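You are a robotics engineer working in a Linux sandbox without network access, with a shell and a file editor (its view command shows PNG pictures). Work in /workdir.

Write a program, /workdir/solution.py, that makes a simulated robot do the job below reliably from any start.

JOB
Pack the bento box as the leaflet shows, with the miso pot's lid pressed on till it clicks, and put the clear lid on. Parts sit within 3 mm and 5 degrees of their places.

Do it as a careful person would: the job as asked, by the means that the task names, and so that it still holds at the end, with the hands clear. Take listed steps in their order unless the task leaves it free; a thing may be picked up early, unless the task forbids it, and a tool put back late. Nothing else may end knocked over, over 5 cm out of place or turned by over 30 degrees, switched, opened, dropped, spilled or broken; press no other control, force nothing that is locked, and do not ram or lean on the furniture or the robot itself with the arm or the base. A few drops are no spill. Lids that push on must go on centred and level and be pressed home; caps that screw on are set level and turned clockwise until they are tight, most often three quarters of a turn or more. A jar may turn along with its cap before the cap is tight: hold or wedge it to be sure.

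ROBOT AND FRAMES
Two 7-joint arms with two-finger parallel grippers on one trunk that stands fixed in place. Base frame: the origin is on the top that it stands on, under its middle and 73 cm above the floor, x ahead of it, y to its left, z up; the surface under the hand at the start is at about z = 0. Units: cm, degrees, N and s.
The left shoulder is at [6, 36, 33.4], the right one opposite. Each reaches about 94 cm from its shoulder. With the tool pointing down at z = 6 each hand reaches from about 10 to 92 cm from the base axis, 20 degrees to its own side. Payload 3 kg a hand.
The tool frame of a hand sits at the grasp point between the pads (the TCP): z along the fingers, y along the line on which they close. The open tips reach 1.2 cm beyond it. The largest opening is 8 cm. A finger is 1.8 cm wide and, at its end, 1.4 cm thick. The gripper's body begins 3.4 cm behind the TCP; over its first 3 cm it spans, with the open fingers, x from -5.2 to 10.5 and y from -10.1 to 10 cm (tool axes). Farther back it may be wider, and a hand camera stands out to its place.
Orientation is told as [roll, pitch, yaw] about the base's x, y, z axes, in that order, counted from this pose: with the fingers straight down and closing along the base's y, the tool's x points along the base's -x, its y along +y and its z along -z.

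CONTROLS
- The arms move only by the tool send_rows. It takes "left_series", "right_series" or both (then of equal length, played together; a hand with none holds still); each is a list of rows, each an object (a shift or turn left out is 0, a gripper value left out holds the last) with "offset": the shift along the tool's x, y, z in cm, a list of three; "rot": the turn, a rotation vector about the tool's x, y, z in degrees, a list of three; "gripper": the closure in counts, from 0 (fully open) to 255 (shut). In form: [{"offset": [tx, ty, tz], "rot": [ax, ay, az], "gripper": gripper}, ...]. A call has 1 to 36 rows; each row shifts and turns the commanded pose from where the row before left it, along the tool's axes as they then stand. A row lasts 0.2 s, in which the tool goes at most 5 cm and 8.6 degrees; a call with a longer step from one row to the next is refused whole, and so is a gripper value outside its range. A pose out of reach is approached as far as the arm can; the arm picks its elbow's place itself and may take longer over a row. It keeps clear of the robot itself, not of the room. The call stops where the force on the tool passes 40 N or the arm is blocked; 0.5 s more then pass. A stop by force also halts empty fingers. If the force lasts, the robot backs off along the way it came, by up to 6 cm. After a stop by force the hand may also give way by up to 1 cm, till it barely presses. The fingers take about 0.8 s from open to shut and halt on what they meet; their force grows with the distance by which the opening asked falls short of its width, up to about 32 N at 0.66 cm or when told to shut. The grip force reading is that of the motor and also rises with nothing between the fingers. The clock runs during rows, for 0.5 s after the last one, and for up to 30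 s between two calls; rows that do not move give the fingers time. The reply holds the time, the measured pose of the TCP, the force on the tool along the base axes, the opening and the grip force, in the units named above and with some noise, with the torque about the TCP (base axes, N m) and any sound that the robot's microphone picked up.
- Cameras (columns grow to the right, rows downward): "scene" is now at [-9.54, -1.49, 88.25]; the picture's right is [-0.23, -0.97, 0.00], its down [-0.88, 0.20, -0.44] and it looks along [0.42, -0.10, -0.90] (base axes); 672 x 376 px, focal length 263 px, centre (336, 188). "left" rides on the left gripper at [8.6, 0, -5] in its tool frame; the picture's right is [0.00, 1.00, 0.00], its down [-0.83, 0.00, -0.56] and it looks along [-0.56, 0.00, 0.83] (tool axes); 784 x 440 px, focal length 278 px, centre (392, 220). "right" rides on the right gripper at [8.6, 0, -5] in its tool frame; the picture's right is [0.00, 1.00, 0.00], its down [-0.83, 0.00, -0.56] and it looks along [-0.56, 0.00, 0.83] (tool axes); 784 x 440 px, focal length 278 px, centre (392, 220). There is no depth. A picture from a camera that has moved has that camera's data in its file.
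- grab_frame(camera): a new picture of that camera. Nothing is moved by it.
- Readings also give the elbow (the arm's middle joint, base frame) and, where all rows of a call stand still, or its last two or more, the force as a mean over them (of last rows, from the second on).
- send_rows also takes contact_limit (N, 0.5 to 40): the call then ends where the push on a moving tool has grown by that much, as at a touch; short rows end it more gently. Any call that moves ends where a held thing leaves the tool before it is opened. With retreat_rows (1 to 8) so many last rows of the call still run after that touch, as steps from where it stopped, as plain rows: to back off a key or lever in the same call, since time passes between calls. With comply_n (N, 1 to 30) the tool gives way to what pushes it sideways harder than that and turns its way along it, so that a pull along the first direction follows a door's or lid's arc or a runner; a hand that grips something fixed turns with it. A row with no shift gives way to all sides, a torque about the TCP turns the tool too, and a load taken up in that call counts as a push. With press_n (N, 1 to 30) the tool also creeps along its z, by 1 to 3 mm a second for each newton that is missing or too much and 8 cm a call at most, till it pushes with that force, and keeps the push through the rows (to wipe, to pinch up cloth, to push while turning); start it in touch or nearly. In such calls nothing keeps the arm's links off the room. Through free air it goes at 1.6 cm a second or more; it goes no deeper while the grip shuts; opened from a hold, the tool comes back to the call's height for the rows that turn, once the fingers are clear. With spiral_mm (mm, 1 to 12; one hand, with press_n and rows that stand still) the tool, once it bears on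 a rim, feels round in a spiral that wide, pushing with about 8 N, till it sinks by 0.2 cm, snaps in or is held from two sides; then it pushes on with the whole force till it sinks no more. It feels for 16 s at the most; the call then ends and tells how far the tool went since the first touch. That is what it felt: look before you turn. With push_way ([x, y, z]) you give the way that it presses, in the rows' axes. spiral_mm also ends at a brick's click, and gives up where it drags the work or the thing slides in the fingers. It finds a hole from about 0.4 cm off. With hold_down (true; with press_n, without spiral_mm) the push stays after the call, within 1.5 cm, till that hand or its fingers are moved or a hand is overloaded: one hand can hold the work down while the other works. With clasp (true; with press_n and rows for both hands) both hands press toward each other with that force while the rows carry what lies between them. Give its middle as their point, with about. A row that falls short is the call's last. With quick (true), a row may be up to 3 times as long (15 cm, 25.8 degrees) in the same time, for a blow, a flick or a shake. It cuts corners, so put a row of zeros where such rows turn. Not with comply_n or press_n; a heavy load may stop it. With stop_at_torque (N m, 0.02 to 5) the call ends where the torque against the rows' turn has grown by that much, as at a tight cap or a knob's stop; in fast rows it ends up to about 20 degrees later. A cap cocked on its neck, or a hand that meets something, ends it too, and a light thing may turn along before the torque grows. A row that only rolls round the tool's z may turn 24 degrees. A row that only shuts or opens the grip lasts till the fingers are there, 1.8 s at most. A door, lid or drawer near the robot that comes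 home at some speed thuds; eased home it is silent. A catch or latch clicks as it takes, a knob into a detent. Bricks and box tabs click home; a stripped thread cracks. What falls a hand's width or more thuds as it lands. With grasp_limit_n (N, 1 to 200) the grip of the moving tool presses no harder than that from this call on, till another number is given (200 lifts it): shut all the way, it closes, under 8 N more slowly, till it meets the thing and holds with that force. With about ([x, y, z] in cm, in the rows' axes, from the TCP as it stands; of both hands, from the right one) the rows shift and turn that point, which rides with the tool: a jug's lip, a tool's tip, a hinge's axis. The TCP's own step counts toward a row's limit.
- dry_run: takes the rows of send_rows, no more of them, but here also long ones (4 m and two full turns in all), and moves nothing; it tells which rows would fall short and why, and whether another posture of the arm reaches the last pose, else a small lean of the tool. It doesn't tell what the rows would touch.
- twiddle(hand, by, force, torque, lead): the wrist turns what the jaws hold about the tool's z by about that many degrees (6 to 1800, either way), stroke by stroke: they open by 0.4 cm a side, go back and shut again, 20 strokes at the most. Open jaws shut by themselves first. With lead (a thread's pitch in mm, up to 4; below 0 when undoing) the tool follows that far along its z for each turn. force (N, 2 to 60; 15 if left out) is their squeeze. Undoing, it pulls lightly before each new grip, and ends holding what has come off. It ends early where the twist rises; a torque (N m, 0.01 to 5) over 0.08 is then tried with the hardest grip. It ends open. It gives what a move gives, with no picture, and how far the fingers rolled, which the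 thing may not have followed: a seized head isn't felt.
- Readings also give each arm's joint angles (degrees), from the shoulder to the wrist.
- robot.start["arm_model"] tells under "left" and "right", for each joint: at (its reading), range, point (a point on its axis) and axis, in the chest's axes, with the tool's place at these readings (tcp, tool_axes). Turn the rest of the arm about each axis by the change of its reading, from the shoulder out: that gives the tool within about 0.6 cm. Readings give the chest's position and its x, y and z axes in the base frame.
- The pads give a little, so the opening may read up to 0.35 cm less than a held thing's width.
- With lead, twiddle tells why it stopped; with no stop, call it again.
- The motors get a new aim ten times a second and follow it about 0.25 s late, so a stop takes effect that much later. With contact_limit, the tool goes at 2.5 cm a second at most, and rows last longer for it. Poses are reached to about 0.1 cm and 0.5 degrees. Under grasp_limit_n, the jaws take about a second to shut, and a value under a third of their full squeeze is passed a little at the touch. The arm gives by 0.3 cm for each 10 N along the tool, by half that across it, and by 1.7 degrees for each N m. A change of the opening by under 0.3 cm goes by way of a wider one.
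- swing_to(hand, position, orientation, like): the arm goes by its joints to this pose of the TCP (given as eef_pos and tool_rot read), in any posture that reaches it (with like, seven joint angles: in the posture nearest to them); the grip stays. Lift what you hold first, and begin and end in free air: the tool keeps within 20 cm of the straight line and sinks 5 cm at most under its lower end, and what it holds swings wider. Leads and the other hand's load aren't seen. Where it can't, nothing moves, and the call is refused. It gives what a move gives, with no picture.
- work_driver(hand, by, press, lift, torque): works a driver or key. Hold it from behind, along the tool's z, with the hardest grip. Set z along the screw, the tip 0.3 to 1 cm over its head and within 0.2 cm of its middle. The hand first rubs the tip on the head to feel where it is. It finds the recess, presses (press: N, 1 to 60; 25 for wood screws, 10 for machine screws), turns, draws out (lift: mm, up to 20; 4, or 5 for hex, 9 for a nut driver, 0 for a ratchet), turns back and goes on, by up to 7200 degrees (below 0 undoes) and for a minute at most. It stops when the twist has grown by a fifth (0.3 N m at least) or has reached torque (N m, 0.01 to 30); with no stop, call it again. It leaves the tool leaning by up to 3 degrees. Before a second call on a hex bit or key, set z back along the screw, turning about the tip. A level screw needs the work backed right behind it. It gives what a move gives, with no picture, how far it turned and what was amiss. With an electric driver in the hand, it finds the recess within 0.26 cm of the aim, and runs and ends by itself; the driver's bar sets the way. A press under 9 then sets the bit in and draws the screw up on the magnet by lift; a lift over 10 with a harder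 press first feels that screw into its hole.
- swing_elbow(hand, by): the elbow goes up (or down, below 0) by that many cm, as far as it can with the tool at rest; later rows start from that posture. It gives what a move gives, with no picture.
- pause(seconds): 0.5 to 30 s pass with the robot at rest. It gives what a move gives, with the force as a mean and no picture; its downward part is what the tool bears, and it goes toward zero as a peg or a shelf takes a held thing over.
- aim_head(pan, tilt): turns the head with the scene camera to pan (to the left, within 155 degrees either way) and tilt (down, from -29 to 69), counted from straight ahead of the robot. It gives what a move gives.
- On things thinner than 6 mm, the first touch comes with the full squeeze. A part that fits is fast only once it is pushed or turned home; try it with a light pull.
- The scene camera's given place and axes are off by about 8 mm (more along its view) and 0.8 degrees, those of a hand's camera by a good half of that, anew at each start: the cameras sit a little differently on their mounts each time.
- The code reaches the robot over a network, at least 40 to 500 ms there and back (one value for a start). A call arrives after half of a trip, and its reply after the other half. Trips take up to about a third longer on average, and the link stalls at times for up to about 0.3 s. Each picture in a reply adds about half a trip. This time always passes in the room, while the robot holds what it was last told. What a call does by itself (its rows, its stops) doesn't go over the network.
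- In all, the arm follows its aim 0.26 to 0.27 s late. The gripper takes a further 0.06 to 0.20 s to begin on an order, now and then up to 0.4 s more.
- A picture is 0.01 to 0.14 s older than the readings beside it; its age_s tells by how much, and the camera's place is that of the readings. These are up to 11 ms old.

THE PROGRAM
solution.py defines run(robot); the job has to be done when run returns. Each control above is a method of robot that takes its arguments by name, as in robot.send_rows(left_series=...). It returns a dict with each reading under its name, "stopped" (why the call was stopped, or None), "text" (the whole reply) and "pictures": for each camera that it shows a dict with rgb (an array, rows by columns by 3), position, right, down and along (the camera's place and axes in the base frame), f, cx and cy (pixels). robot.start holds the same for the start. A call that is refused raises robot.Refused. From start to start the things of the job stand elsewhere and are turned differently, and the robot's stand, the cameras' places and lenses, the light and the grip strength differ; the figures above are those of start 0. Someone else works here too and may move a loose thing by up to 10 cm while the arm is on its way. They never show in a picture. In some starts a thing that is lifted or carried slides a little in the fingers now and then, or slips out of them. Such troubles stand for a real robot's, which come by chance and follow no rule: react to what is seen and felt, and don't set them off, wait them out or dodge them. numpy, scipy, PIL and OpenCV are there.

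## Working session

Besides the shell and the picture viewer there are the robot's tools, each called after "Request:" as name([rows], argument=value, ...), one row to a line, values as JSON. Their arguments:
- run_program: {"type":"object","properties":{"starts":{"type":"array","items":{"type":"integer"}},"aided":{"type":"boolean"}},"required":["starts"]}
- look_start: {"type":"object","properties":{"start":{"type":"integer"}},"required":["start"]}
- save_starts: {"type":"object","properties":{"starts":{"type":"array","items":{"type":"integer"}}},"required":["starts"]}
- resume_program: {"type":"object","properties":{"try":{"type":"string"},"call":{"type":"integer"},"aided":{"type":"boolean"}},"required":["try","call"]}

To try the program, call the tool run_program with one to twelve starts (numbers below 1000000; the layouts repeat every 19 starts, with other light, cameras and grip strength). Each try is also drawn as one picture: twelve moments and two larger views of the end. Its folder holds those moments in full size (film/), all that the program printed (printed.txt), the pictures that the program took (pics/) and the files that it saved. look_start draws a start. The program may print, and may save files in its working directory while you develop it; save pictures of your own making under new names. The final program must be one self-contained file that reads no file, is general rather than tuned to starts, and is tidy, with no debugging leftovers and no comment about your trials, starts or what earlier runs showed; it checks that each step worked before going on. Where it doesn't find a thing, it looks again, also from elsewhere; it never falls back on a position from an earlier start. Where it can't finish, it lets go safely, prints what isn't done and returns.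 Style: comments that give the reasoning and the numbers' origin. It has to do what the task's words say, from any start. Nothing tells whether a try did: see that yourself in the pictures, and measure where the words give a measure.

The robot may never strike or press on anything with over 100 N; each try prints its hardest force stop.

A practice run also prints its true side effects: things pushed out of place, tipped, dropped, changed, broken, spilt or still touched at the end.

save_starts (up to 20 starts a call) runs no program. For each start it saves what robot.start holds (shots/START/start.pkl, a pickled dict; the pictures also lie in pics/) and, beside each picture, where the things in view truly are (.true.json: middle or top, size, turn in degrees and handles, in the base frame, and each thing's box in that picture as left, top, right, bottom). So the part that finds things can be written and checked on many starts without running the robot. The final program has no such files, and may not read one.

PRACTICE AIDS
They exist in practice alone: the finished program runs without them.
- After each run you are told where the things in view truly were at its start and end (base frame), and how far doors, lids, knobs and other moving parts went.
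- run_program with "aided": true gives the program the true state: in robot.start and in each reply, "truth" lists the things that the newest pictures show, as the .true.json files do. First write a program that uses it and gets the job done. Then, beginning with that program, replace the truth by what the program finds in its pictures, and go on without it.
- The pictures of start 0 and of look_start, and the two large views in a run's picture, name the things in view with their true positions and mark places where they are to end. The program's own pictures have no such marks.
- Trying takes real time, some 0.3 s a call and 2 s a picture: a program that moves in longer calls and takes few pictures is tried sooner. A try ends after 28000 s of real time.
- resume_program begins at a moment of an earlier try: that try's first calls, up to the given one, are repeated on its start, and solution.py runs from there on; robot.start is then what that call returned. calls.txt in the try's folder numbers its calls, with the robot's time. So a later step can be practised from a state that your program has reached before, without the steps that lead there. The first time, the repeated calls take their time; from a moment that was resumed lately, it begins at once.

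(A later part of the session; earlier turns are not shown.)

```bash
cd /workdir && cat src/00_head.py src/10_arm.py
```

```text
"""Packs the bento box as its leaflet shows. Units: cm, degrees, N."""
import warnings
from collections import namedtuple
from dataclasses import dataclass
from itertools import compress, islice, product

import cv2
import numpy as np
from scipy.ndimage import gaussian_filter1d, minimum_filter1d
from scipy.optimize import least_squares
from scipy.spatial.distance import cdist
from scipy.spatial.transform import Rotation

# The angles of a thing that stands on end are ambiguous, but any of them will do.
warnings.filterwarnings('ignore', 'Gimbal lock')

# An upright thing's pose is [x, y, height of its foot, yaw]. That of a tumbled thing or of a
# tool is [x, y, z, yaw, pitch, roll]; a tool's pitch is a lean about the line on which it closes.


@dataclass(frozen=True)
class Part:
    name: str
    size: tuple          # along its own x, y and z; the fingers close along y
    period: int          # turn after which it is the same again; 0 for a round thing
    bite: float = 0.0    # how far the finger tips go down past its top
    force: float = 8.0   # squeeze: food is soft, the cups are thin
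    drop: float = 0.0    # height from which it is let go in the box

    @property
    def large(self):
        return self.size[0] > 10


@dataclass(eq=False)
class Thing:
    part: Part
    pose: np.ndarray
    place: np.ndarray = None   # in the box's frame, once it has been packed
    home: np.ndarray = None    # where it last stood before it was lifted
    fallen: bool = False       # whether it has ever fallen, or fallen over

    @property
    def tumbled(self):
        return len(self.pose) == 6

    @property
    def middle(self):
        return middle_of(self.part, self.pose)

    def seen_at(self, pose):
        """Takes a new pose; of the turns that look alike upright, the one nearest to the old."""
        if len(pose) == 4:
            period = self.part.period
            pose[3] = self.pose[3] + (wrap(pose[3] - self.pose[3], period) if period else 0)
        self.pose = pose


# The fingers flare out 1.9 cm above their tips and would wedge against the box's wall,
# so the wide pieces are held by their top and let go a little above the floor.
BOX = Part('bento box', (24.4, 18.4, 4.8), 180)
LONG_DIVIDER = Part('long divider', (23.4, 0.4, 3.8), 180, 1.7, 200)
SHORT_DIVIDER = Part('short divider', (17.4, 0.4, 3.8), 180, 1.7, 200)
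RICE = Part('rice roll', (3.0, 5.0, 3.0), 180, 0.9, 8, 0.25)
OMELETTE = Part('omelette slice', (3.2, 4.8, 2.4), 180, 0.75, 8, 0.45)
GREEN_CUP = Part('green side cup', (4.75, 4.75, 2.1), 0, 0.55, 5, 0.5)
ORANGE_CUP = Part('orange side cup', (4.75, 4.75, 2.1), 0, 0.55, 5, 0.5)
MEATBALL = Part('meatball', (3.1, 3.1, 2.8), 0, 1.55, 3)
TOMATO = Part('cherry tomato', (2.9, 2.9, 2.6), 0, 1.45, 6)
SUSHI = Part('sushi roll', (3.1, 3.1, 2.6), 360, 1.6, 6, 0.15)
POT = Part('miso pot', (2.8, 2.8, 2.6), 0, 1.6, 8, 0.15)
POT_LID = Part('pot lid', (3.1, 3.1, 1.1), 0, 0.8, 200)
CLEAR_LID = Part('bento lid', (25.4, 19.4, 3.3), 180, 1.3, 200)
SHEET = Part('leaflet', (42.0, 0.0, 26.2), 180)   # its pose is that of its lower edge

FLOOR = 0.5        # the box's floor above the table
RIM = 4.8          # and its rim
CUP_RIM = 2.6      # a side cup's rim, in the box
CUP_FLOOR = 0.4    # and its floor, above its foot
RACK = 1.0         # the dividers' foot in their rack
BOARD = 0.8        # the chopping board's top above the table
COVERED = 3.8      # the clear lid's foot when it is home on the box
LEAN = 0.577       # the leaflet leans back by 30 degrees: this much for each cm of height

DIVIDERS = (LONG_DIVIDER, SHORT_DIVIDER)
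CUPS = (GREEN_CUP, ORANGE_CUP)
BALLS = (TOMATO, MEATBALL)
# What sits in or on another part, and how far above that part's foot.
SEATS = {MEATBALL: (ORANGE_CUP, CUP_FLOOR), TOMATO: (GREEN_CUP, CUP_FLOOR), POT_LID: (POT, 2.0)}

# The leaflet's steps in their order, each with its place as measured on the
# leaflet's plan: from the box's middle to the right, away from the reader, up, turn.
LEAFLET = [
    (LONG_DIVIDER, (0, 0, FLOOR, 0)),
    (SHORT_DIVIDER, (0, 0, FLOOR, 90)),
    (RICE, (-9.6, 4.5, FLOOR, 0)),
    (RICE, (-6.0, 4.5, FLOOR, 0)),
    (RICE, (-2.4, 4.5, FLOOR, 0)),
    (OMELETTE, (-8.3, -4.5, FLOOR, 0)),
    (OMELETTE, (-3.7, -4.5, FLOOR, 0)),
    (ORANGE_CUP, (8.7, 4.5, FLOOR, 0)),
    (GREEN_CUP, (3.3, 4.5, FLOOR, 0)),
    (MEATBALL, (8.7, 4.5, FLOOR + CUP_FLOOR, 0)),
    (TOMATO, (3.3, 4.5, FLOOR + CUP_FLOOR, 0)),
    (SUSHI, (2.4, -4.5, FLOOR, 0)),
    (SUSHI, (6.0, -4.5, FLOOR, 0)),
    (POT, (9.6, -4.5, FLOOR, 0)),
    (POT_LID, (9.6, -4.5, FLOOR + 2.0, 0)),
    (CLEAR_LID, (0, 0, COVERED, 0)),
]


class Trouble(Exception):
    """A step that could not be done."""


def wrap(angle, period=360):
    return (angle + period / 2) % period - period / 2


def heading(yaw):
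    return np.array([np.cos(np.radians(yaw)), np.sin(np.radians(yaw))])


def bearing(vector):
    return np.degrees(np.arctan2(vector[1], vector[0]))


def apart(a, b):
    """Distance between two places, seen from above."""
    return float(np.hypot(a[0] - b[0], a[1] - b[1]))


def attitude(pose):
    return Rotation.from_euler('ZYX', np.append(pose[3:], [0, 0])[:3], degrees=True)


def placed(pose, points):
    """Points of a thing's own frame, in the base frame."""
    return np.asarray(points, float) @ attitude(pose).as_matrix().T + pose[:3]


def frame(pose):
    """A pose as a 4 x 4 matrix. A tool's frame is then that of an upright thing in its grip."""
    return np.block([[attitude(pose).as_matrix(), np.c_[pose[:3]]], [0, 0, 0, 1]])


def pose_of(matrix):
    return np.append(matrix[:3, 3], Rotation.from_matrix(matrix[:3, :3]).as_euler('ZYX', degrees=True))


def tilt(pose):
    return np.degrees(np.arccos(np.clip(frame(pose)[2, 2], -1, 1)))


def middle_of(part, pose):
    return placed(pose, [0, 0, part.size[2] / 2])


def compose(pose, inner):
    """The pose of what sits at `inner` in the frame of a thing at `pose`."""
    if len(pose) == 6:
        return pose_of(frame(pose) @ frame(inner))
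    return np.r_[placed(pose, inner[:3]), pose[3] + inner[3], inner[4:]]


def relative(pose, other):
    """The pose `other` in the frame of a thing at `pose`."""
    if len(pose) == 6:
        return pose_of(np.linalg.inv(frame(pose)) @ frame(other))
    c, s = heading(pose[3])
    x, y, z = other[:3] - pose[:3]
    return np.r_[c * x + s * y, c * y - s * x, z, other[3] - pose[3], other[4:]]

# ------------------------------------------------------------------ the arms

SHOULDERS = {'left': np.array([6.0, 36.0, 33.4]), 'right': np.array([6.0, -36.0, 33.4])}
UPPER_ARM, FOREARM = 32.66, 39.28   # from joint to joint, by the arm's model
CAMERA_MOUNT = np.array([8.62, 0.0, -5.05])
CAMERA_DOWN = 34.2   # the pitch at which a hand's camera looks straight down
TIP = 1.2            # the finger tips beyond the TCP
FARTHEST = 66.0      # x that the wrist's top may reach: the wall behind the leaflet is at 75
TRAVEL = 8.5         # TCP height at which the finger tips clear the box's rim by 2.5 cm


def tool_axes(yaw, pitch, roll=0.0):
    turn = Rotation.from_euler('xyz', [roll, pitch, yaw], degrees=True)
    return turn.as_matrix() @ np.diag([-1.0, 1.0, -1.0])


def tool_for_camera(x, y, z, yaw, pitch):
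    """The tool's pose that puts its camera at x, y, z."""
    return np.r_[np.array([x, y, z]) - tool_axes(yaw, pitch) @ CAMERA_MOUNT, yaw, pitch, 0]


def raised(tool, z):
    return np.r_[tool[:2], z, tool[3:]]


def swung(tool, pivot, turn):
    """The tool's pose after a turn (a rotation vector in the base's axes) about a point."""
    rotation = Rotation.from_rotvec(turn, degrees=True)
    axes = rotation.as_matrix() @ tool_axes(*tool[3:]) @ tool_axes(0, 0)
    roll, pitch, yaw = Rotation.from_matrix(axes).as_euler('xyz', degrees=True)
    return np.r_[pivot + rotation.apply(tool[:3] - pivot), tool[3] + wrap(yaw - tool[3]), pitch, roll]


def bend(wrist):
    """The upper arm's lean forward and the elbow's inner angle, for a wrist this far from the shoulder."""
    span = np.clip(np.linalg.norm(wrist), 10, 70)
    at_shoulder, at_elbow = (np.degrees(np.arccos((UPPER_ARM**2 + side**2 - opposite**2) / (2 * UPPER_ARM * side)))
                             for side, opposite in ((span, FOREARM), (FOREARM, span)))
    return bearing([wrist[2], np.hypot(*wrist[:2])]) - at_shoulder, at_elbow


def hand_blocks(opening):
    """The hand as blocks (lowest and highest corner) in the tool's frame, for y >= 0.

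    The first three are the body, the electronics and the camera; the others make
    a finger, which is 1.4 thick and from 1.9 above its tip flares by 0.7 for each cm.
    """
    blocks = [[[-2.7, -1, -12], [2.7, 10.1, -3.4]],
              [[-5.7, -1, -12], [-2.7, 3.5, -5.2]],
              [[2.7, -1, -12], [11.0, 2.4, -5.7]]]
    for flare in (0, 0.15, 0.3, 0.45, 0.6, 0.75, 0.9, 1.2):
        lowest = TIP - (1.85 + flare / 0.7 if flare else 0)
        blocks.append([[-0.9, opening / 2, -3.4], [0.9, opening / 2 + 1.38 + flare, lowest]])
    return np.array(blocks)


# Points along the lower edges of the hand's body; with them, the finger tips and the wrist.
BODY = np.array([[x, side * high[1], high[2]] for low, high in hand_blocks(0)[:3]
                 for x in (low[0], high[0]) for side in np.linspace(-1, 1, 5)])
HAND = np.vstack([BODY, [-0.9, 0, TIP], [0.9, 0, TIP],
                  *([*5.5 * heading(turn), z] for turn in range(0, 360, 45) for z in (-12, -21, -31))])


class Arm:
    """One arm. Rows are steps from the commanded pose, so that pose is tracked here."""

    def __init__(self, robot, side):
        self.robot, self.side = robot, side
        self.sign = 1 if side == 'right' else -1
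        self.shoulder = SHOULDERS[side]
        self.other_shoulder = SHOULDERS['left' if side == 'right' else 'right']
        self.aim = np.zeros(6)
        self.holding = False
        self.gripped = 0.0    # the opening at which the fingers last came to rest on something
        self.clicks = 0
        self.leaflet = None   # its pose, once it has been seen
        self._read(robot.start)
        self._adopt()

    def _read(self, reply):
        def reading(name):
            return reply[f'{self.side}_{name}']
        roll, pitch, yaw = reading('tool_rot')
        self.at = np.r_[reading('eef_pos'), self.aim[3] + wrap(yaw - self.aim[3]), pitch, roll]
        self.opening = reading('opening')
        self.joints = reading('joint angles')
        self.elbow_out = self.sign * (self.shoulder[1] - reading('elbow')[1])
        text = reply.get('text', '')
        self.text = text  # DEV
        self.force = np.array(reply.get(f'{self.side}_mean force', reading('wrist_force')))  # DEV
        self.torque = np.array(reading('torque'))  # DEV
        self.clicks += any(line.startswith('heard') and ('snap' in line or 'click' in line)
                           for line in text.splitlines())
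        if 'left the tool' in text or self.opening < max(0.45 * self.gripped, 0.15):
            self.holding = False

    def _adopt(self):
        """After a stop, or a pose out of reach, the robot goes on from where it is."""
        self.aim = self.at.copy()

    def _rows(self, way, step, turn):
        """Rows through the poses of `way`, each with the pose that it ends at."""
        rows, last, axes = [], self.aim, tool_axes(*self.aim[3:])
        for goal in way:
            start = last
            count = max(np.linalg.norm(goal[:3] - start[:3]) / step,
                        np.linalg.norm(goal[3:] - start[3:]) / turn, 1)
            for pose in np.linspace(start, goal, int(np.ceil(count)) + 1)[1:]:
                new_axes = tool_axes(*pose[3:])
                rot = Rotation.from_matrix(axes.T @ new_axes).as_rotvec(degrees=True)
                row = {'offset': (axes.T @ (pose[:3] - last[:3])).tolist(), 'rot': rot.tolist()}
                rows.append((row, pose))
                last, axes = pose, new_axes
        return rows

    def _send(self, rows, **options):
        reply = self.robot.send_rows(**{f'{self.side}_series': rows}, **options)
        self._read(reply)
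        return reply['stopped']

    def move(self, *way, step=4.0, opening=None, **options):
        """Goes through the poses in straight lines. Tells whether it got to the last."""
        rows = self._rows([np.asarray(pose, float) for pose in way], step, turn=6.5)
        if opening is not None:
            # The fingers are empty; under a grasp limit they would close too slowly.
            rows[0][0]['gripper'], options['grasp_limit_n'] = self._counts(opening), 200
        for first in range(0, len(rows), 36):
            batch = rows[first:first + 36]
            self.aim = batch[-1][1]
            stopped = self._send([row for row, _ in batch], **options)
            if (stopped or np.linalg.norm(self.at[:3] - self.aim[:3]) > 0.6
                    or np.abs(self.at[3:] - self.aim[3:]).max() > 3):
                self._adopt()
                return False
        return True

    def feel_to(self, goal, limit=3.0, step=0.5):
        """Goes slowly to `goal`, unless it touches something with `limit` first."""
        return self.move(self.aim + goal - self.at, step=step, contact_limit=limit)

    def trim(self, goal, within=0.06, level=0.12):
        """Takes out what is read to be left of the way to `goal`. Tells whether it moved freely.

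        The joints stick and slip by about 1 mm, so a full correction would overshoot.
        """
        for _ in range(5 if level > 0.1 else 8):
            error = goal - self.at
            if np.hypot(*error[:2]) < within and abs(error[2]) < level and abs(error[3]) < 5 * within:
                break
            if not self.move(self.aim + 0.65 * error, contact_limit=3):
                return False
        return True

    def drag(self, shift, force):
        """Moves by `shift` while pressing down; the first rows let the push build up."""
        self.move(*[self.aim] * 3, self.aim + shift, step=0.1, press_n=force)
        self._adopt()

    @staticmethod
    def _counts(opening):
        return int(round(255 * (1 - min(max(opening, 0), 8) / 8)))

    def open_to(self, opening):
        self.holding = False
        if self._send([{'gripper': self._counts(opening)}]):
            self._adopt()

    def shut(self, force):
        if self._send([{'gripper': 255}], grasp_limit_n=force):
            self._adopt()
        self.gripped = self.opening

    def rest(self, seconds=0.5):
        self._read(self.robot.pause(seconds=seconds))

    def azimuth(self, place):
        return bearing(place[:2] - self.shoulder[:2])

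    def yaw_for(self, place, yaw):
        """`yaw` plus the whole turns that the last joint needs (its range: -209 to 119)."""
        middle = self.azimuth(place) + self.sign * 45
        return middle + wrap(yaw - middle)

    def wrist(self, tool):
        """The wrist, from the shoulder: by the arm's model 20.7 behind the TCP and 8.8 beside the tool's axis."""
        along = tool_axes(*tool[3:])[:, 2]
        flange = tool[:3] - 20.7 * along - self.shoulder
        outward = np.append(flange[:2], 0)
        outward -= (outward @ along) * along
        return flange - 8.8 * outward / np.linalg.norm(outward)

    def reach(self, tool):
        """How far (cm) a pose lies within what the arm reaches with its elbow up.

        The wrist can be from 21.1 to 71.9 away from the shoulder. With the hand high and near,
        the elbow goes back, and so outward; more than 5 cm of that could meet a side wall.
        """
        wrist = self.wrist(tool)
        span, back = np.linalg.norm(wrist), -UPPER_ARM * heading(bend(wrist)[0])[1]
        return min(span - 21.3, 70.5 - span, 5 - max(back, 0) * self.sign * heading(bearing(wrist))[1])

    def room(self, tool):
        """How much farther ahead a pose could lie, before the back wall or the leaflet is too near."""
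        axes = tool_axes(*tool[3:])
        room = FARTHEST - tool[0] + 31 * axes[0, 2]
        if self.leaflet is None:
            return room
        x, y, z = attitude(self.leaflet).inv().apply(HAND @ axes.T + tool[:3] - self.leaflet[:3]).T
        # Near the table the finger tips feel their way, and may come closer.
        margin = np.minimum(0.1 * z, 0.8)
        facing = (np.abs(x) < SHEET.size[0] / 2 + 2 * margin) & (z < SHEET.size[2] + 1.5)
        return (LEAN * z - y - margin)[facing].min(initial=room)

    def ease(self, tool):
        """Like `reach`, with the room ahead and the last joint's range counted in."""
        return min(self.reach(tool), 3 * self.room(tool) + 0.1,
                   (150 - abs(tool[3] - self.azimuth(tool) - self.sign * 45)) / 10)

    def base_gap(self, tool):
        """How far the hand's body is from the axis of the other arm's base; it needs about 10 cm."""
        points = BODY @ tool_axes(*tool[3:]).T + tool[:3]
        return np.hypot(*(points[:, :2] - self.other_shoulder[:2]).T).min()

    def eased(self, tool):
        """A pose shifted till it is in easy reach, and clear of what is ahead and of the other arm's base."""
        tool = tool + [min(self.room(tool), 0), 0, 0, 0, 0, 0]
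        for _ in range(40):
            if self.reach(tool) < 1.5:
                tool[:2] += heading(self.azimuth(tool)) * (1 if apart(tool, self.shoulder) < 50 else -1)
            elif self.base_gap(tool) < 12:
                tool[:2] += heading(bearing(tool[:2] - self.other_shoulder[:2]))
            else:
                break
        return tool + [min(self.room(tool), 0), 0, 0, 0, 0, 0]

    def can_follow(self, *way):
        """Asks the robot whether all of this way is in reach and clear of itself."""
        rows = [row for row, _ in self._rows(way, step=25.0, turn=60.0)]
        return 'fall short' not in self.robot.dry_run(**{f'{self.side}_series': rows})['text']

    def route(self, start, goal, height=TRAVEL):
        """A way from one pose to another: up, across and down.

        It bends round the arm's own shoulder, which the tool can't come near. Near the
        other arm's base it goes straight in and out, and turns only from 25 cm off,
        where even the clear lid's corners pass.
        """
        height = max(height, min(start[2], goal[2]))
        rise, arrive = (raised(pose, max(height, pose[2])) for pose in (start, goal))
        leave, come = rise.copy(), arrive.copy()
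        for pose in (leave, come):
            away = pose[:2] - self.other_shoulder[:2]
            pose[:2] += heading(bearing(away)) * max(25 - np.hypot(*away), 0)
        across = np.linspace(leave, come, int(max(apart(leave, come) / 12, abs(come[3] - leave[3]) / 20)) + 2)
        nearest = min(apart(leave, self.shoulder), apart(come, self.shoulder), 40)
        for pose in across[1:-1]:
            pose[:2] += heading(self.azimuth(pose)) * max(nearest - apart(pose, self.shoulder), 0)
            pose[:] = self.eased(pose)
        way, last = [], start
        for pose in [rise, *across, arrive, goal]:
            if np.abs(pose - last).max() > 0.02:
                way.append(pose)
                last = pose
        return way or [goal]

    def elbow_swing(self, tool):
        """How far the elbow could go out sideways on the way to a pose: in rows, the first joint lags the hand.

        By the arm's model the elbow lies 31.6 along the upper arm, and 8.25 ahead of it.
        """
        back = -31.6 * heading(bend(self.wrist(tool))[0] - 14.6)[1]
        return back * heading(self.joints[0])[1] - 8.25 * self.sign * heading(self.azimuth(tool))[1]

    def travel(self, goal, height=TRAVEL, **options):
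        if not self.holding and self.elbow_swing(goal) > 3:
            self.lift_elbow(0, goal)
        else:
            self.lift_elbow(12 if self.elbow_out > 4 or self.joints[2] < -35 else 70)
        return self.move(*self.route(self.aim, goal, height), **options)

    def rise(self):
        """Goes straight up, to the height for travel and by 3 cm at least."""
        return self.move(raised(self.aim, max(TRAVEL, self.aim[2] + 3)), step=1.5)

    def swing(self, pose):
        """Goes by the joints to an upright pose, with the elbow in the upright plane through it.

        The hand has to be empty. The joints' zeros are offset by 14.6 and 206.8 degrees.
        """
        azimuth, (upper, elbow) = self.azimuth(pose), bend(self.wrist(pose))
        upper, elbow = upper - 14.6, 206.8 - elbow
        like = [self.sign * azimuth, upper, 0, elbow, 0, 180 - upper - elbow, self.sign * (azimuth - pose[3])]
        # The way may sink by 5 cm. Stretched out, the arm may have to draw in before it can rise.
        if self.aim[2] < 15 and not self.move(raised(self.aim, 16)):
            drawn = self.aim - np.r_[10 * heading(self.azimuth(self.aim)), 0, 0, 0, 0]
            self.move(drawn, raised(drawn, 16))
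        try:
            self._read(self.robot.swing_to(hand=self.side, position=pose[:3].tolist(),
                                           orientation=[0, 0, float(wrap(pose[3]))],
                                           like=[float(angle) for angle in like]))
        except self.robot.Refused:
            return False
        self.at[3] = pose[3] + wrap(self.at[3] - pose[3])
        self.aim = pose if np.abs(self.at - pose).max() < 1 else self.at.copy()
        return self.aim is pose

    def lift_elbow(self, sunk=12, towards=None):
        """From move to move the arm lets its elbow sink aside, where it is awkward and could meet a wall.

        An empty hand swings to a roomy place near where it is, or near where it is bound.
        """
        if abs(self.joints[2]) < sunk:
            return
        if self.holding:
            self._read(self.robot.swing_elbow(hand=self.side, by=30))
        else:
            near = self.aim if towards is None else towards
            place = self.shoulder[:2] + np.clip(apart(near, self.shoulder), 40, 62) * heading(self.azimuth(near))
            self.swing(self.eased(np.r_[place, 22, self.yaw_for(place, near[3]), 0, 0]))

    def park(self):
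        """Waits on its own side of the table, so high that the other arm passes below."""
        spot = np.r_[(50.0, -37, 58) if self.side == 'right' else (42.0, 46, 42), 0, 0, 0]
        if np.abs(self.aim - spot).max() > 1 and not self.swing(spot):
            self.lift_elbow(0)
            if not (self.swing(spot) or self.travel(spot, height=16)):
                raise Trouble(f'the {self.side} arm does not get out of the way')
```

```bash
cd /workdir && cat src/20_vision.py
```

```text
# ------------------------------------------------------------------ seeing

# Pictures are balanced so that the lit table has this colour, which makes rice white.
TABLE_COLOUR = np.array([0.89, 1.0, 0.95], np.float32)

# Colours as soft ranges (from none, to full, to full, to none) of hue, saturation, value.
ANY = (-999, -998, 998, 999)
PAINTS = {
    'dark': (ANY, ANY, (-2, -1, 0.32, 0.50)),
    'pitch': (ANY, ANY, (-2, -1, 0.13, 0.22)),
    'nori': (ANY, (-2, -1, 0.22, 0.31), (-2, -1, 0.38, 0.55)),
    'grey': (ANY, (-2, -1, 0.045, 0.08), (0.36, 0.52, 9, 10)),
    'dusk': (ANY, (-2, -1, 0.045, 0.08), (0.18, 0.30, 9, 10)),
    'blush': ((-55, -35, 45, 70), (-2, -1, 0.14, 0.22), (0.36, 0.52, 9, 10)),
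    'red': ((-28, -14, 9, 16), (0.26, 0.42, 2, 3), (0.06, 0.14, 9, 10)),
    'sheen': ((-40, -25, 8, 16), (0.06, 0.12, 2, 3), (0.85, 1.05, 9, 10)),
    'scarlet': ((0, 4, 14, 20), (0.45, 0.60, 2, 3), (0.10, 0.22, 9, 10)),
    'brown': ((4, 11, 27, 33), (0.16, 0.28, 0.68, 0.80), (0.04, 0.10, 0.80, 1.0)),
    'meat': ((4, 11, 27, 33), (0.16, 0.28, 0.68, 0.80), (0.04, 0.10, 0.50, 0.66)),
    'orange': ((15, 21, 33, 38), (0.42, 0.62, 2, 3), (0.10, 0.22, 9, 10)),
    'yellow': ((30, 36, 52, 62), (0.26, 0.40, 2, 3), (0.15, 0.30, 9, 10)),
    'green': ((60, 78, 125, 140), (0.20, 0.34, 2, 3), (0.05, 0.12, 9, 10)),
    'blue': ((200, 208, 232, 245), (0.46, 0.58, 2, 3), (0.10, 0.20, 9, 10)),
    'violet': ((211, 216, 290, 300), (0.16, 0.28, 2, 3), (0.08, 0.16, 9, 10)),
    'board': ((192, 200, 214, 222), (0.22, 0.30, 0.44, 0.52), (0.20, 0.32, 9, 10)),
    'print': (ANY, ANY, ANY),
    'table': ((70, 95, 165, 185), (0.04, 0.07, 0.16, 0.22), (0.35, 0.48, 9, 10)),
}
# White things turn pinkish in the light that the box's red floor throws back.
MIXTURES = {'white': ('grey', 'blush'), 'black': ('nori', 'pitch'), 'rice': ('white', 'black'),
            'lacquer': ('red', 'sheen'), 'egg': ('yellow', 'orange'), 'china': ('white', 'dusk'),
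            'cobalt': ('blue', 'violet'), 'filling': ('white', 'orange', 'green')}


class View:
    """A hand camera's picture with its place in the room."""

    def __init__(self, picture, tcp, mount, opening, load=0.0):
        self.raw = cv2.GaussianBlur(picture['rgb'].astype(np.float32), (0, 0), 0.7) + 1
        self.focal = picture['f']
        self.middle = np.array([picture['cx'], picture['cy']]) - 0.5   # as pixel indices
        axes = np.array([picture[k] for k in ('right', 'down', 'along')], float)
        c, s = heading(CAMERA_DOWN)
        self.tcp, self.tool = tcp, axes.T @ [[0, 1, 0], [-c, 0, -s], [-s, 0, c]]
        # The place given with a picture is about 1 mm aside from what the tool's
        # own reading implies, and it is that reading that the grip goes by.
        self.given = tcp + self.tool @ CAMERA_MOUNT, axes
        self.opening, self.load = opening, load   # how far a held thing reaches past the TCP
        self.rgb, self.hsv, self.paints = None, None, {}
        self.remount(mount)
        self.mask_fingers()

    def remount(self, mount):
        """`mount`: the camera's shift and turn from where it is said to be, in its own axes."""
        position, axes = self.given
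        self.position = position + mount[:3] @ axes
        self.axes = Rotation.from_rotvec(mount[3:], degrees=True).as_matrix().T @ axes

    def balance(self, table):
        self.rgb = self.raw * (TABLE_COLOUR / np.float32(table))
        self.hsv = cv2.cvtColor(self.rgb, cv2.COLOR_RGB2HSV)
        self.hsv[..., 0] = (self.hsv[..., 0] + 60) % 360 - 60

    def project(self, points):
        seen = (points - self.position) @ self.axes.T
        pixels = self.middle + self.focal * seen[..., :2] / np.maximum(seen[..., 2:], 0.5)
        return np.clip(pixels, -9000, 9000)

    def mask_fingers(self):
        """Sets `clear`, which is 1 where the fingers and their load don't hide the room."""
        clear = np.ones(self.raw.shape[:2], np.float32)
        # Each finger as two convex pieces, given by their sections (inner y, outer y, z).
        pieces = [[[x, side * (self.opening / 2 + y), z] for *ys, z in piece for y in ys for x in (-1, 1)]
                  for piece in (((0, 1.4, TIP), (0, 1.4, -0.6)), ((0, 1.4, -0.6), (1.5, 4.0, -4.5)))
                  for side in (-1, 1)]
        if self.load:
            pieces.append(list(product((-1.7, 1.7), (-self.opening / 2, self.opening / 2), (-0.5, self.load))))
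        for corners in pieces:
            hull = cv2.convexHull(self.project(np.array(corners) @ self.tool.T + self.tcp).astype(np.int32))
            cv2.fillConvexPoly(clear, hull, 0)
        self.clear = cv2.erode(clear, np.ones((7, 7)), borderValue=0)

    def paint(self, name):
        """How much each pixel is of this colour, from 0 to 1."""
        if name not in self.paints:
            if name in ('light', 'shade'):
                # These have no bounds: any step of a fifth in brightness makes an edge.
                share = np.log(self.hsv[..., 2]) * (1.5 if name == 'light' else -1.5)
            elif name in MIXTURES:
                share = np.minimum(sum(self.paint(part) for part in MIXTURES[name]), 1)
            else:
                share = 1
                for k, (a, b, c, d) in enumerate(PAINTS[name]):
                    value = self.hsv[..., k]
                    share = share * np.clip(np.minimum((value - a) / (b - a), (d - value) / (d - c)), 0, 1)
            self.paints[name] = share
        return self.paints[name]

    @staticmethod
    def sample(image, pixels):
        pixels = pixels.astype(np.float32)
        return cv2.remap(image, pixels[..., 0], pixels[..., 1], cv2.INTER_LINEAR)

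    def sample_many(self, image, pixels):
        """Like `sample`, of three layers, for a list of pixels that may be longer than OpenCV takes."""
        rows = np.resize(pixels, (len(pixels) // 1000 + 1, 1000, 2))
        return self.sample(image, rows).reshape(-1, 3)[:len(pixels)]

    def from_above(self, image, xs, ys, z):
        """The picture as a map of the level z; rows follow x and columns y."""
        grid = np.stack(np.meshgrid(xs, ys, [z], indexing='ij'), -1)[:, :, 0]
        return self.sample(image, self.project(grid))


def ring(a, b, z, corner=None):
    """Points round a rectangle with rounded corners (a circle if none is given), at height z."""
    corner = a / 2 if corner is None else corner
    directions = heading(np.arange(3.75, 360, 7.5)).T
    points = np.sign(directions) * [a / 2 - corner, b / 2 - corner] + corner * directions
    if a > 10:
        # A long side may pass behind the camera; it needs points on its visible part.
        points = np.vstack(np.linspace(points, np.roll(points, 1, 0), 10, endpoint=False))
    return np.c_[points, np.full(len(points), z)]


def turned(*profile):
    """Points on a round body, from (diameter, height) pairs."""
    return np.vstack([ring(width, width, z) for width, z in profile])


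def ball(width, height):
    angles = np.radians(np.arange(-84, 90, 12))
    return turned(*zip(width * np.cos(angles), height / 2 * (1 + np.sin(angles))))


def slab(a, b, corner, low, high):
    return np.vstack([ring(a, b, low, corner), ring(a, b, high, corner)])


def loaf(*profile):
    """Points on a rice roll, from the (width, y) of its rounded square sections."""
    sections = [ring(width, width, y, 0.75) for width, y in profile]
    return np.vstack(sections)[:, [0, 2, 1]] + [0, 0, 1.5]


def rounded(a, b, corner, low, high):
    """The band from `low` to `high` outside (below 0: inside) a rounded rectangle's edge."""
    def inside(x, y):
        dx, dy = np.abs(x) - a / 2 + corner, np.abs(y) - b / 2 + corner
        beyond = np.hypot(np.maximum(dx, 0), np.maximum(dy, 0)) + np.minimum(np.maximum(dx, dy), 0) - corner
        return (beyond >= low) & (beyond <= high)
    return inside


def disc(low, high):
    return rounded(0, 0, 0, low, high)


def blob(paint, z, a, b=None, corner=None):
    """The patches of a thing of one colour that stands free."""
    shape = (a, b or a, corner or a / 2)
    return [(paint, 1, z, rounded(*shape, -9, -0.15)), (paint, -0.8, z, rounded(*shape, 0.5, 1.1))]


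def cup_look(paint):
    """Its floor may be filled, or mirror the lamp, so it is known by its wall alone."""
    return Look([(paint, 1, 1.8, disc(1.7, 2.15)), (paint, -0.8, 1.5, disc(2.75, 3.35))],
                [(paint, turned((3.9, 0), (4.7, 2.0)))], lumps=0.08)


def divider_look(length):
    """Its sides mirror the table, so it is known by its top edge alone."""
    return Look([('lacquer', 1, 3.8, rounded(length, 0.36, 0, -9, 0)),
                 ('lacquer', -0.5, 3.8, lambda x, y: (abs(abs(x) - length / 2 - 1.5) < 1) & (abs(y) < 0.4)),
                 ('lacquer', -0.5, 3.4, lambda x, y: (abs(x) < length / 2) & (abs(abs(y) - 1.8) < 0.3))],
                [('lacquer', ring(length, 0.4, 3.8, 0.01))])


# How each thing looks, as measured in close pictures. `patches` (colour, weight, height,
# region seen from above) find it roughly; `bodies` (colour, points of a convex body)
# give the outlines that are then fitted to the picture's edges. `plain` is the share of
# these outlines that shows, where bodies hide each other or the ground is of the same
# colour, and `lumps` is how far the real outline strays from them.
Look = namedtuple('Look', 'patches bodies plain lumps', defaults=[1.0, 0.0])
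LOOKS = {
    BOX: Look([('dark', 0.8, 4.8, rounded(24.4, 18.4, 0.8, -0.7, -0.1)),
               ('dark', -0.7, 4.0, rounded(24.4, 18.4, 0.8, 0.8, 1.6)),
               ('red', 0.4, 0.5, rounded(24.4, 18.4, 0.8, -9, -2))],
              [('dark', np.vstack([ring(23.8, 17.8, 0, 0.8), ring(24.42, 18.42, 4.55, 0.8),
                                   ring(24.3, 18.3, 4.68, 0.8)]))]),
    CLEAR_LID: Look([('dark', 0.7, 1.0, rounded(25.4, 19.4, 0, -0.45, 0)),
                     ('dark', 0.4, 3.0, rounded(6, 1.2, 0, -9, -0.1)),
                     ('dark', -0.7, 1.0, rounded(25.4, 19.4, 0, -2.4, -1.4)),
                     ('dark', -0.4, 1.0, rounded(25.4, 19.4, 0, 0.8, 1.4))],
                    [('dark', slab(25.35, 19.33, 0.01, 0, 1.27))]),
    SHEET: Look([('grey', 1.3, 1.0, lambda x, y: (abs(x) < 20.5) & (abs(y - 1.2) < 0.8)),
                 ('grey', -1.0, 0.0, lambda x, y: (abs(x) < 20.5) & (abs(y + 1.0) < 0.6)),
                 ('grey', -0.5, 0.5, lambda x, y: (abs(abs(x) - 22.5) < 0.9) & (abs(y) < 0.9))],
                [('grey', np.array([[x, LEAN * z, z] for x in np.linspace(-21, 21, 15)
                                    for z in np.linspace(0.45, 26.2, 15)]))]),
    LONG_DIVIDER: divider_look(23.4),
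    SHORT_DIVIDER: divider_look(17.4),
    RICE: Look([('black', 0.5, 2.4, rounded(2.4, 1.7, 0, -9, 0)),
                ('white', 0.5, 2.4, lambda x, y: (abs(x) < 1.1) & (abs(y - 1.7) < 0.5)),
                ('white', 0.5, 2.4, lambda x, y: (abs(x) < 1.1) & (abs(y + 1.7) < 0.5)),
                ('white', -0.5, 2.4, rounded(2.4, 1.7, 0, -9, 0)),
                ('rice', -0.4, 1.8, lambda x, y: (abs(x) < 1.5) & (abs(abs(y) - 3.3) < 0.4))],
               [('white', loaf((2.1, -2.36), (2.82, -2.06), (2.82, -1.0))),
                ('white', loaf((2.1, 2.36), (2.82, 2.06), (2.82, 1.0))),
                ('black', loaf((2.88, -0.98), (2.88, 0.98)))], 0.7, 0.08),
    OMELETTE: Look(blob('yellow', 1.5, 3.2, 4.8, 1.2),
                   [('yellow', slab(3.11, 4.7, 1.17, 0.04, 2.32))], lumps=0.13),
    SUSHI: Look([('white', 1.1, 2.6, disc(0.7, 1.3)), ('white', -0.9, 2.6, disc(1.7, 2.1)),
                 ('white', -0.2, 2.6, disc(0, 0.4)), ('brown', -0.6, 2.6, disc(0.6, 1.0))],
                [('light', turned((2.92, 2.55)))]),
    POT: Look([('brown', 0.6, 2.6, disc(0, 0.9)), ('white', 0.5, 2.6, disc(1.1, 1.4)),
               ('brown', -0.8, 2.6, disc(1.3, 1.8))],
              [('brown', turned((2.0, 2.58)))]),
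    POT_LID: Look(blob('blue', 0.7, 3.1), [('blue', turned((3.06, 0), (3.06, 1.0)))]),
    GREEN_CUP: cup_look('green'),
    ORANGE_CUP: cup_look('orange'),
    TOMATO: Look(blob('scarlet', 1.3, 2.9), [('scarlet', ball(2.82, 2.55))]),
    MEATBALL: Look([('meat', 1.15, 1.4, disc(0, 1.3)), ('meat', -0.4, 1.4, disc(1.95, 2.55))],
                   [('shade', ball(3.0, 2.75))], 0.85, 0.13),
}


def likeness(view, part, pose):
    """How well the colours at a pose agree with the part's patches: about 1 at best."""
    reach = max(part.size[:2]) / 2 + 2.6
    x, y = np.mgrid[-reach:reach:0.17, -reach:reach:0.17]
    score = 0.0
    for paint, weight, z, inside in LOOKS[part].patches:
        within = inside(x, y)
        pixels = view.project(placed(pose, np.c_[x[within], y[within], np.full(within.sum(), z)]))
        seen = view.sample(view.clear, pixels[None])
        score += weight * (view.sample(view.paint(paint), pixels[None]) * seen).sum() / max(seen.sum(), 0.3 * seen.size)
    return score


def matches(view, part, middle, radius, foot):
    """Rough poses of `part` within `radius` of a place, the likeliest first."""
    cell = 0.3 if part.large else 0.2
    half = int((np.hypot(*part.size[:2]) / 2 + 2.2) / cell)
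    steps = np.arange(-int(radius / cell) - half, int(radius / cell) + half + 1) * cell
    dx, dy = np.mgrid[-half:half + 1, -half:half + 1] * cell
    patches = LOOKS[part].patches
    maps = [view.from_above(view.paint(paint) * view.clear, middle[0] + steps, middle[1] + steps, foot + z)
            for paint, _, z, _ in patches]
    best = np.full((len(steps), len(steps)), -9.0, np.float32)
    best_yaw = np.zeros_like(best)
    for yaw in np.arange(-180, 0, 3 if part.large else 10) if part.period == 180 else [-90]:
        c, s = heading(yaw)
        score = 0
        for image, (_, weight, _, inside) in zip(maps, patches):
            kernel = inside(c * dx + s * dy, c * dy - s * dx).astype(np.float32)
            score = score + cv2.filter2D(image, -1, kernel * (weight / max(kernel.sum(), 1)))
        best_yaw[score > best] = yaw
        best = np.maximum(best, score)
    best[np.hypot(*np.meshgrid(steps, steps)) > radius] = -9
    found = []
    while len(found) < 8 and best.max() > 0.3:
        i, j = np.unravel_index(best.argmax(), best.shape)
        found.append(np.array([middle[0] + steps[i], middle[1] + steps[j], foot, best_yaw[i, j]]))
        cv2.circle(best, (int(j), int(i)), int(2.2 / cell), -9, -1)
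    return found


def outline(view, pose, body):
    """Points of a convex body along its outline, 3 pixels apart, with outward normals."""
    body = body[(placed(pose, body) - view.position) @ view.axes[2] > 2]
    if len(body) < 3:
        return np.zeros((0, 3)), np.zeros((0, 2))
    pixels = view.project(placed(pose, body))
    order = cv2.convexHull(pixels.astype(np.float32), returnPoints=False)[:, 0]
    order = np.append(order, order[0])
    sides = np.diff(pixels[order], axis=0)
    lengths = np.hypot(*sides.T) + 1e-9
    run = np.append(0, np.cumsum(lengths))
    stops = np.linspace(0, run[-1], int(max(run[-1] / 3, 24)), endpoint=False)
    k = np.searchsorted(run, stops, side='right') - 1
    share = ((stops - run[k]) / lengths[k])[:, None]
    points = body[order[k]] * (1 - share) + body[order[k + 1]] * share
    within = (np.abs(view.project(placed(pose, points)) - view.middle) < view.middle).all(1)
    return points[within], (sides[k] / lengths[k, None])[within, ::-1] * [1, -1]


# For each visible point of an outline: the point, the outline's normal and the picture's
# edge that was found along it. `visible` also lists the points that found none.
Edges = namedtuple('Edges', 'view points normals pixels visible')


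def find_edges(view, pose, bodies, reach):
    """Looks up to `reach` cm to both sides of the outlines for where their colour ends."""
    parts = [[np.zeros((0, n)) for n in (3, 2, 2, 3)]]
    for paint, body in bodies:
        points, normals = outline(view, pose, body)
        if not len(points):
            continue
        pixels = view.project(placed(pose, points))
        span = np.clip(reach * pixels_per_cm(view, pose), 2.5, 30)
        offsets = np.arange(-np.ceil(span) - 2.5, np.ceil(span) + 2.6, 0.5)
        lines = pixels[:, None] + normals[:, None] * offsets[:, None]
        colours, share = view.sample(view.rgb, lines), view.sample(view.paint(paint), lines)
        visible = view.sample(view.clear, lines[:, len(offsets) // 2 - 4:][:, :9]).min(1) > 0.5
        if paint == 'dark':
            # Black lacquer has dashes of light along its edges, and its walls mirror the
            # table: take the darkest of neighbouring lines, and the upper edges alone.
            colours = minimum_filter1d(colours, 7, axis=0, mode='wrap')
            share = -minimum_filter1d(-share, 7, axis=0, mode='wrap')
            visible &= points[:, 2] > 0.9 * body[:, 2].max()
        step = np.linalg.norm(colours[:, 2:] - colours[:, :-2], axis=2)[:, 3:-3]
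        strength = step * np.clip(share[:, :-8] - share[:, 8:], 0, 1)
        offsets = offsets[4:-4]
        k = (strength * np.exp(-0.5 * (offsets / span) ** 2))[:, 1:-1].argmax(1) + 1
        rows = np.arange(len(k))
        good = (strength[rows, k] > 0.012) & (share[rows, k] - share[rows, k + 8] > 0.3)
        # The edge is the middle of the steepest stretch next to that place.
        near = np.abs(np.arange(len(offsets)) - k[:, None]) <= 3
        weights = np.maximum(step * near - 0.6 * (step * near).max(1, keepdims=True), 0) + 1e-12
        shift = weights @ offsets / weights.sum(1)
        keep = good & visible
        parts.append((points[keep], normals[keep], (pixels + normals * shift[:, None])[keep], points[visible]))
    return Edges(view, *map(np.vstack, zip(*parts)))


def misfit(edges, pose):
    """Pixels by which the outline at this pose misses each edge."""
    return ((edges.view.project(placed(pose, edges.points)) - edges.pixels) * edges.normals).sum(1)


def pixels_per_cm(view, pose):
    return view.focal / np.linalg.norm(view.position - pose[:3])


def support(edges, pose, part, strict=True):
    """The share of the visible outline that lies on an edge of the picture.

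    A frame's long sides still fit when it has slid along them, so strictly
    its sides and its ends are counted apart, and the worse of them tells.
    """
    slack = max(1.5, 1.5 * LOOKS[part].lumps * pixels_per_cm(edges.view, pose))
    close = edges.points[np.abs(misfit(edges, pose)) < slack]
    if not (strict and part in (BOX, CLEAR_LID)):
        return min(len(close) / max(len(edges.visible), 1) / LOOKS[part].plain, 1)
    ends = [np.abs(points[:, 0]) - np.abs(points[:, 1]) > 3 for points in (close, edges.visible)]
    return min((ends[0] == end).sum() / max((ends[1] == end).sum(), 20) for end in (True, False))


def fit(view, part, pose, free=(0, 1, 3), reach=0.6, strict=True):
    """Moves the `free` numbers of a pose till the outlines lie on the picture's edges.

    Gives the pose and its support.
    """
    pose, free, look = np.array(pose, float), list(free), LOOKS[part]
    for reach in (reach, reach * 0.6, min(reach * 0.35, 0.2), 0.15):
        edges = find_edges(view, pose, look.bodies, max(reach, 2 * look.lumps))
        if len(edges.points) < 10:
            return pose, 0.0

        def residuals(change):
            moved = pose.copy()
            moved[free] += change
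            # The small pull keeps in place what the visible edges leave open.
            return np.append(misfit(edges, moved), 0.2 * change)
        scale = max(0.5 + 3 * (reach - 0.15), look.lumps * pixels_per_cm(view, pose))
        pose[free] += least_squares(residuals, np.zeros(len(free)), loss='cauchy',
                                    f_scale=scale, max_nfev=12).x
    return pose, support(edges, pose, part, strict)


def filling_turn(view, pose):
    """A sushi roll's yaw: the way from its green filling to its orange one. None if unseen."""
    steps = np.arange(-0.9, 0.91, 0.05)
    offsets = np.stack(np.meshgrid(steps, steps, indexing='ij'), -1)
    colour = view.from_above(view.rgb, pose[0] + steps, pose[1] + steps, pose[2] + 2.57)
    warmth = (colour[..., 0] - colour[..., 1]) / (colour.max() + 1e-6)
    middles = []
    for side in (-warmth, warmth):
        weight = np.maximum(side - side.max() / 2, 0)
        if not side.max() > 0.06:
            return None
        middles.append(np.tensordot(weight, offsets) / weight.sum())
    return bearing(middles[1] - middles[0])


def between_ends(view, part, pose):
    """A divider's pose slid to midway between its ends. None unless both are seen.

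    Glare can pale an end too much for `fit`, but it stays redder than the table.
    """
    shifts, falls = np.arange(-3, 3.01, 0.02), []
    for end in (-1, 1):
        line = np.c_[end * part.size[0] / 2 + shifts, 0 * shifts, 0 * shifts + part.size[2]]
        pixels = view.project(placed(pose, line))[None]
        red, green, _ = view.sample(view.rgb, pixels)[0].T + 1e-3
        fall = -end * gaussian_filter1d((red - green) / (red + green), 5, order=1)
        falls.append(np.maximum(fall, 0) * view.sample(view.clear, pixels)[0])
    both = np.sqrt(falls[0] * falls[1])
    return compose(pose, np.array([shifts[both.argmax()], 0, 0, 0])) if both.max() > 0.004 else None


def table_colour(view, known=None):
    """The lit table's colour in this picture: the commonest tint on the work area.

    Once a camera's tint is known, only the brightness is measured again.
    """
    colours = view.from_above(view.raw * view.clear[..., None],
                              np.arange(8, 56, 0.5), np.arange(-48, 48, 0.5), 0).reshape(-1, 3)
    colours = colours[colours.min(1) > 25]
    tints = np.log(colours[:, [0, 2]] / colours[:, [1]])
    if known is None:
        counts, reds, blues = np.histogram2d(*tints.T, bins=60, range=[[-0.6, 0.6]] * 2)
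        i, j = np.unravel_index(cv2.GaussianBlur(counts, (0, 0), 1).argmax(), counts.shape)
        tint = np.array([reds[i], blues[j]]) + 0.01
    else:
        tint = np.log(known[[0, 2]] / known[1])
    table = colours[np.hypot(*(tints - tint).T) < 0.04]
    if len(table) < 100:
        return known
    lit = np.median(table[table[:, 1] >= np.median(table[:, 1])], axis=0)
    return lit if known is None else known * lit[1] / known[1]


def calibrate(views, box):
    """The camera's true mount, from pictures of the box taken with the hand turned.

    Gives the mount, the box's pose and how well the worst picture agrees with both.
    """
    mount = np.zeros(6)
    poses = [fit(view, BOX, box, free=(0, 1, 2, 3), reach=1.5)[0] for view in views]
    for reach in (0.2, 0.2, 0.15):
        found = [find_edges(view, pose, LOOKS[BOX].bodies, reach) for view, pose in zip(views, poses)]

        def residuals(x):
            for view in views:
                view.remount(x[:6])
            return np.concatenate([misfit(edges, np.array([x[6], x[7], 0, x[8]])) for edges in found]
                                  + [0.5 * x[:6]])
        x = np.r_[mount, box[[0, 1, 3]]]
        for scale in (4, 0.5):
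            x = least_squares(residuals, x, loss='cauchy', f_scale=scale, max_nfev=25).x
        residuals(x)
        mount, box = x[:6], np.array([x[6], x[7], 0, x[8]])
        poses = [box] * len(views)
    for view in views:
        view.mask_fingers()
    return mount, box, min(support(edges, box, BOX, strict=False) for edges in found)
```

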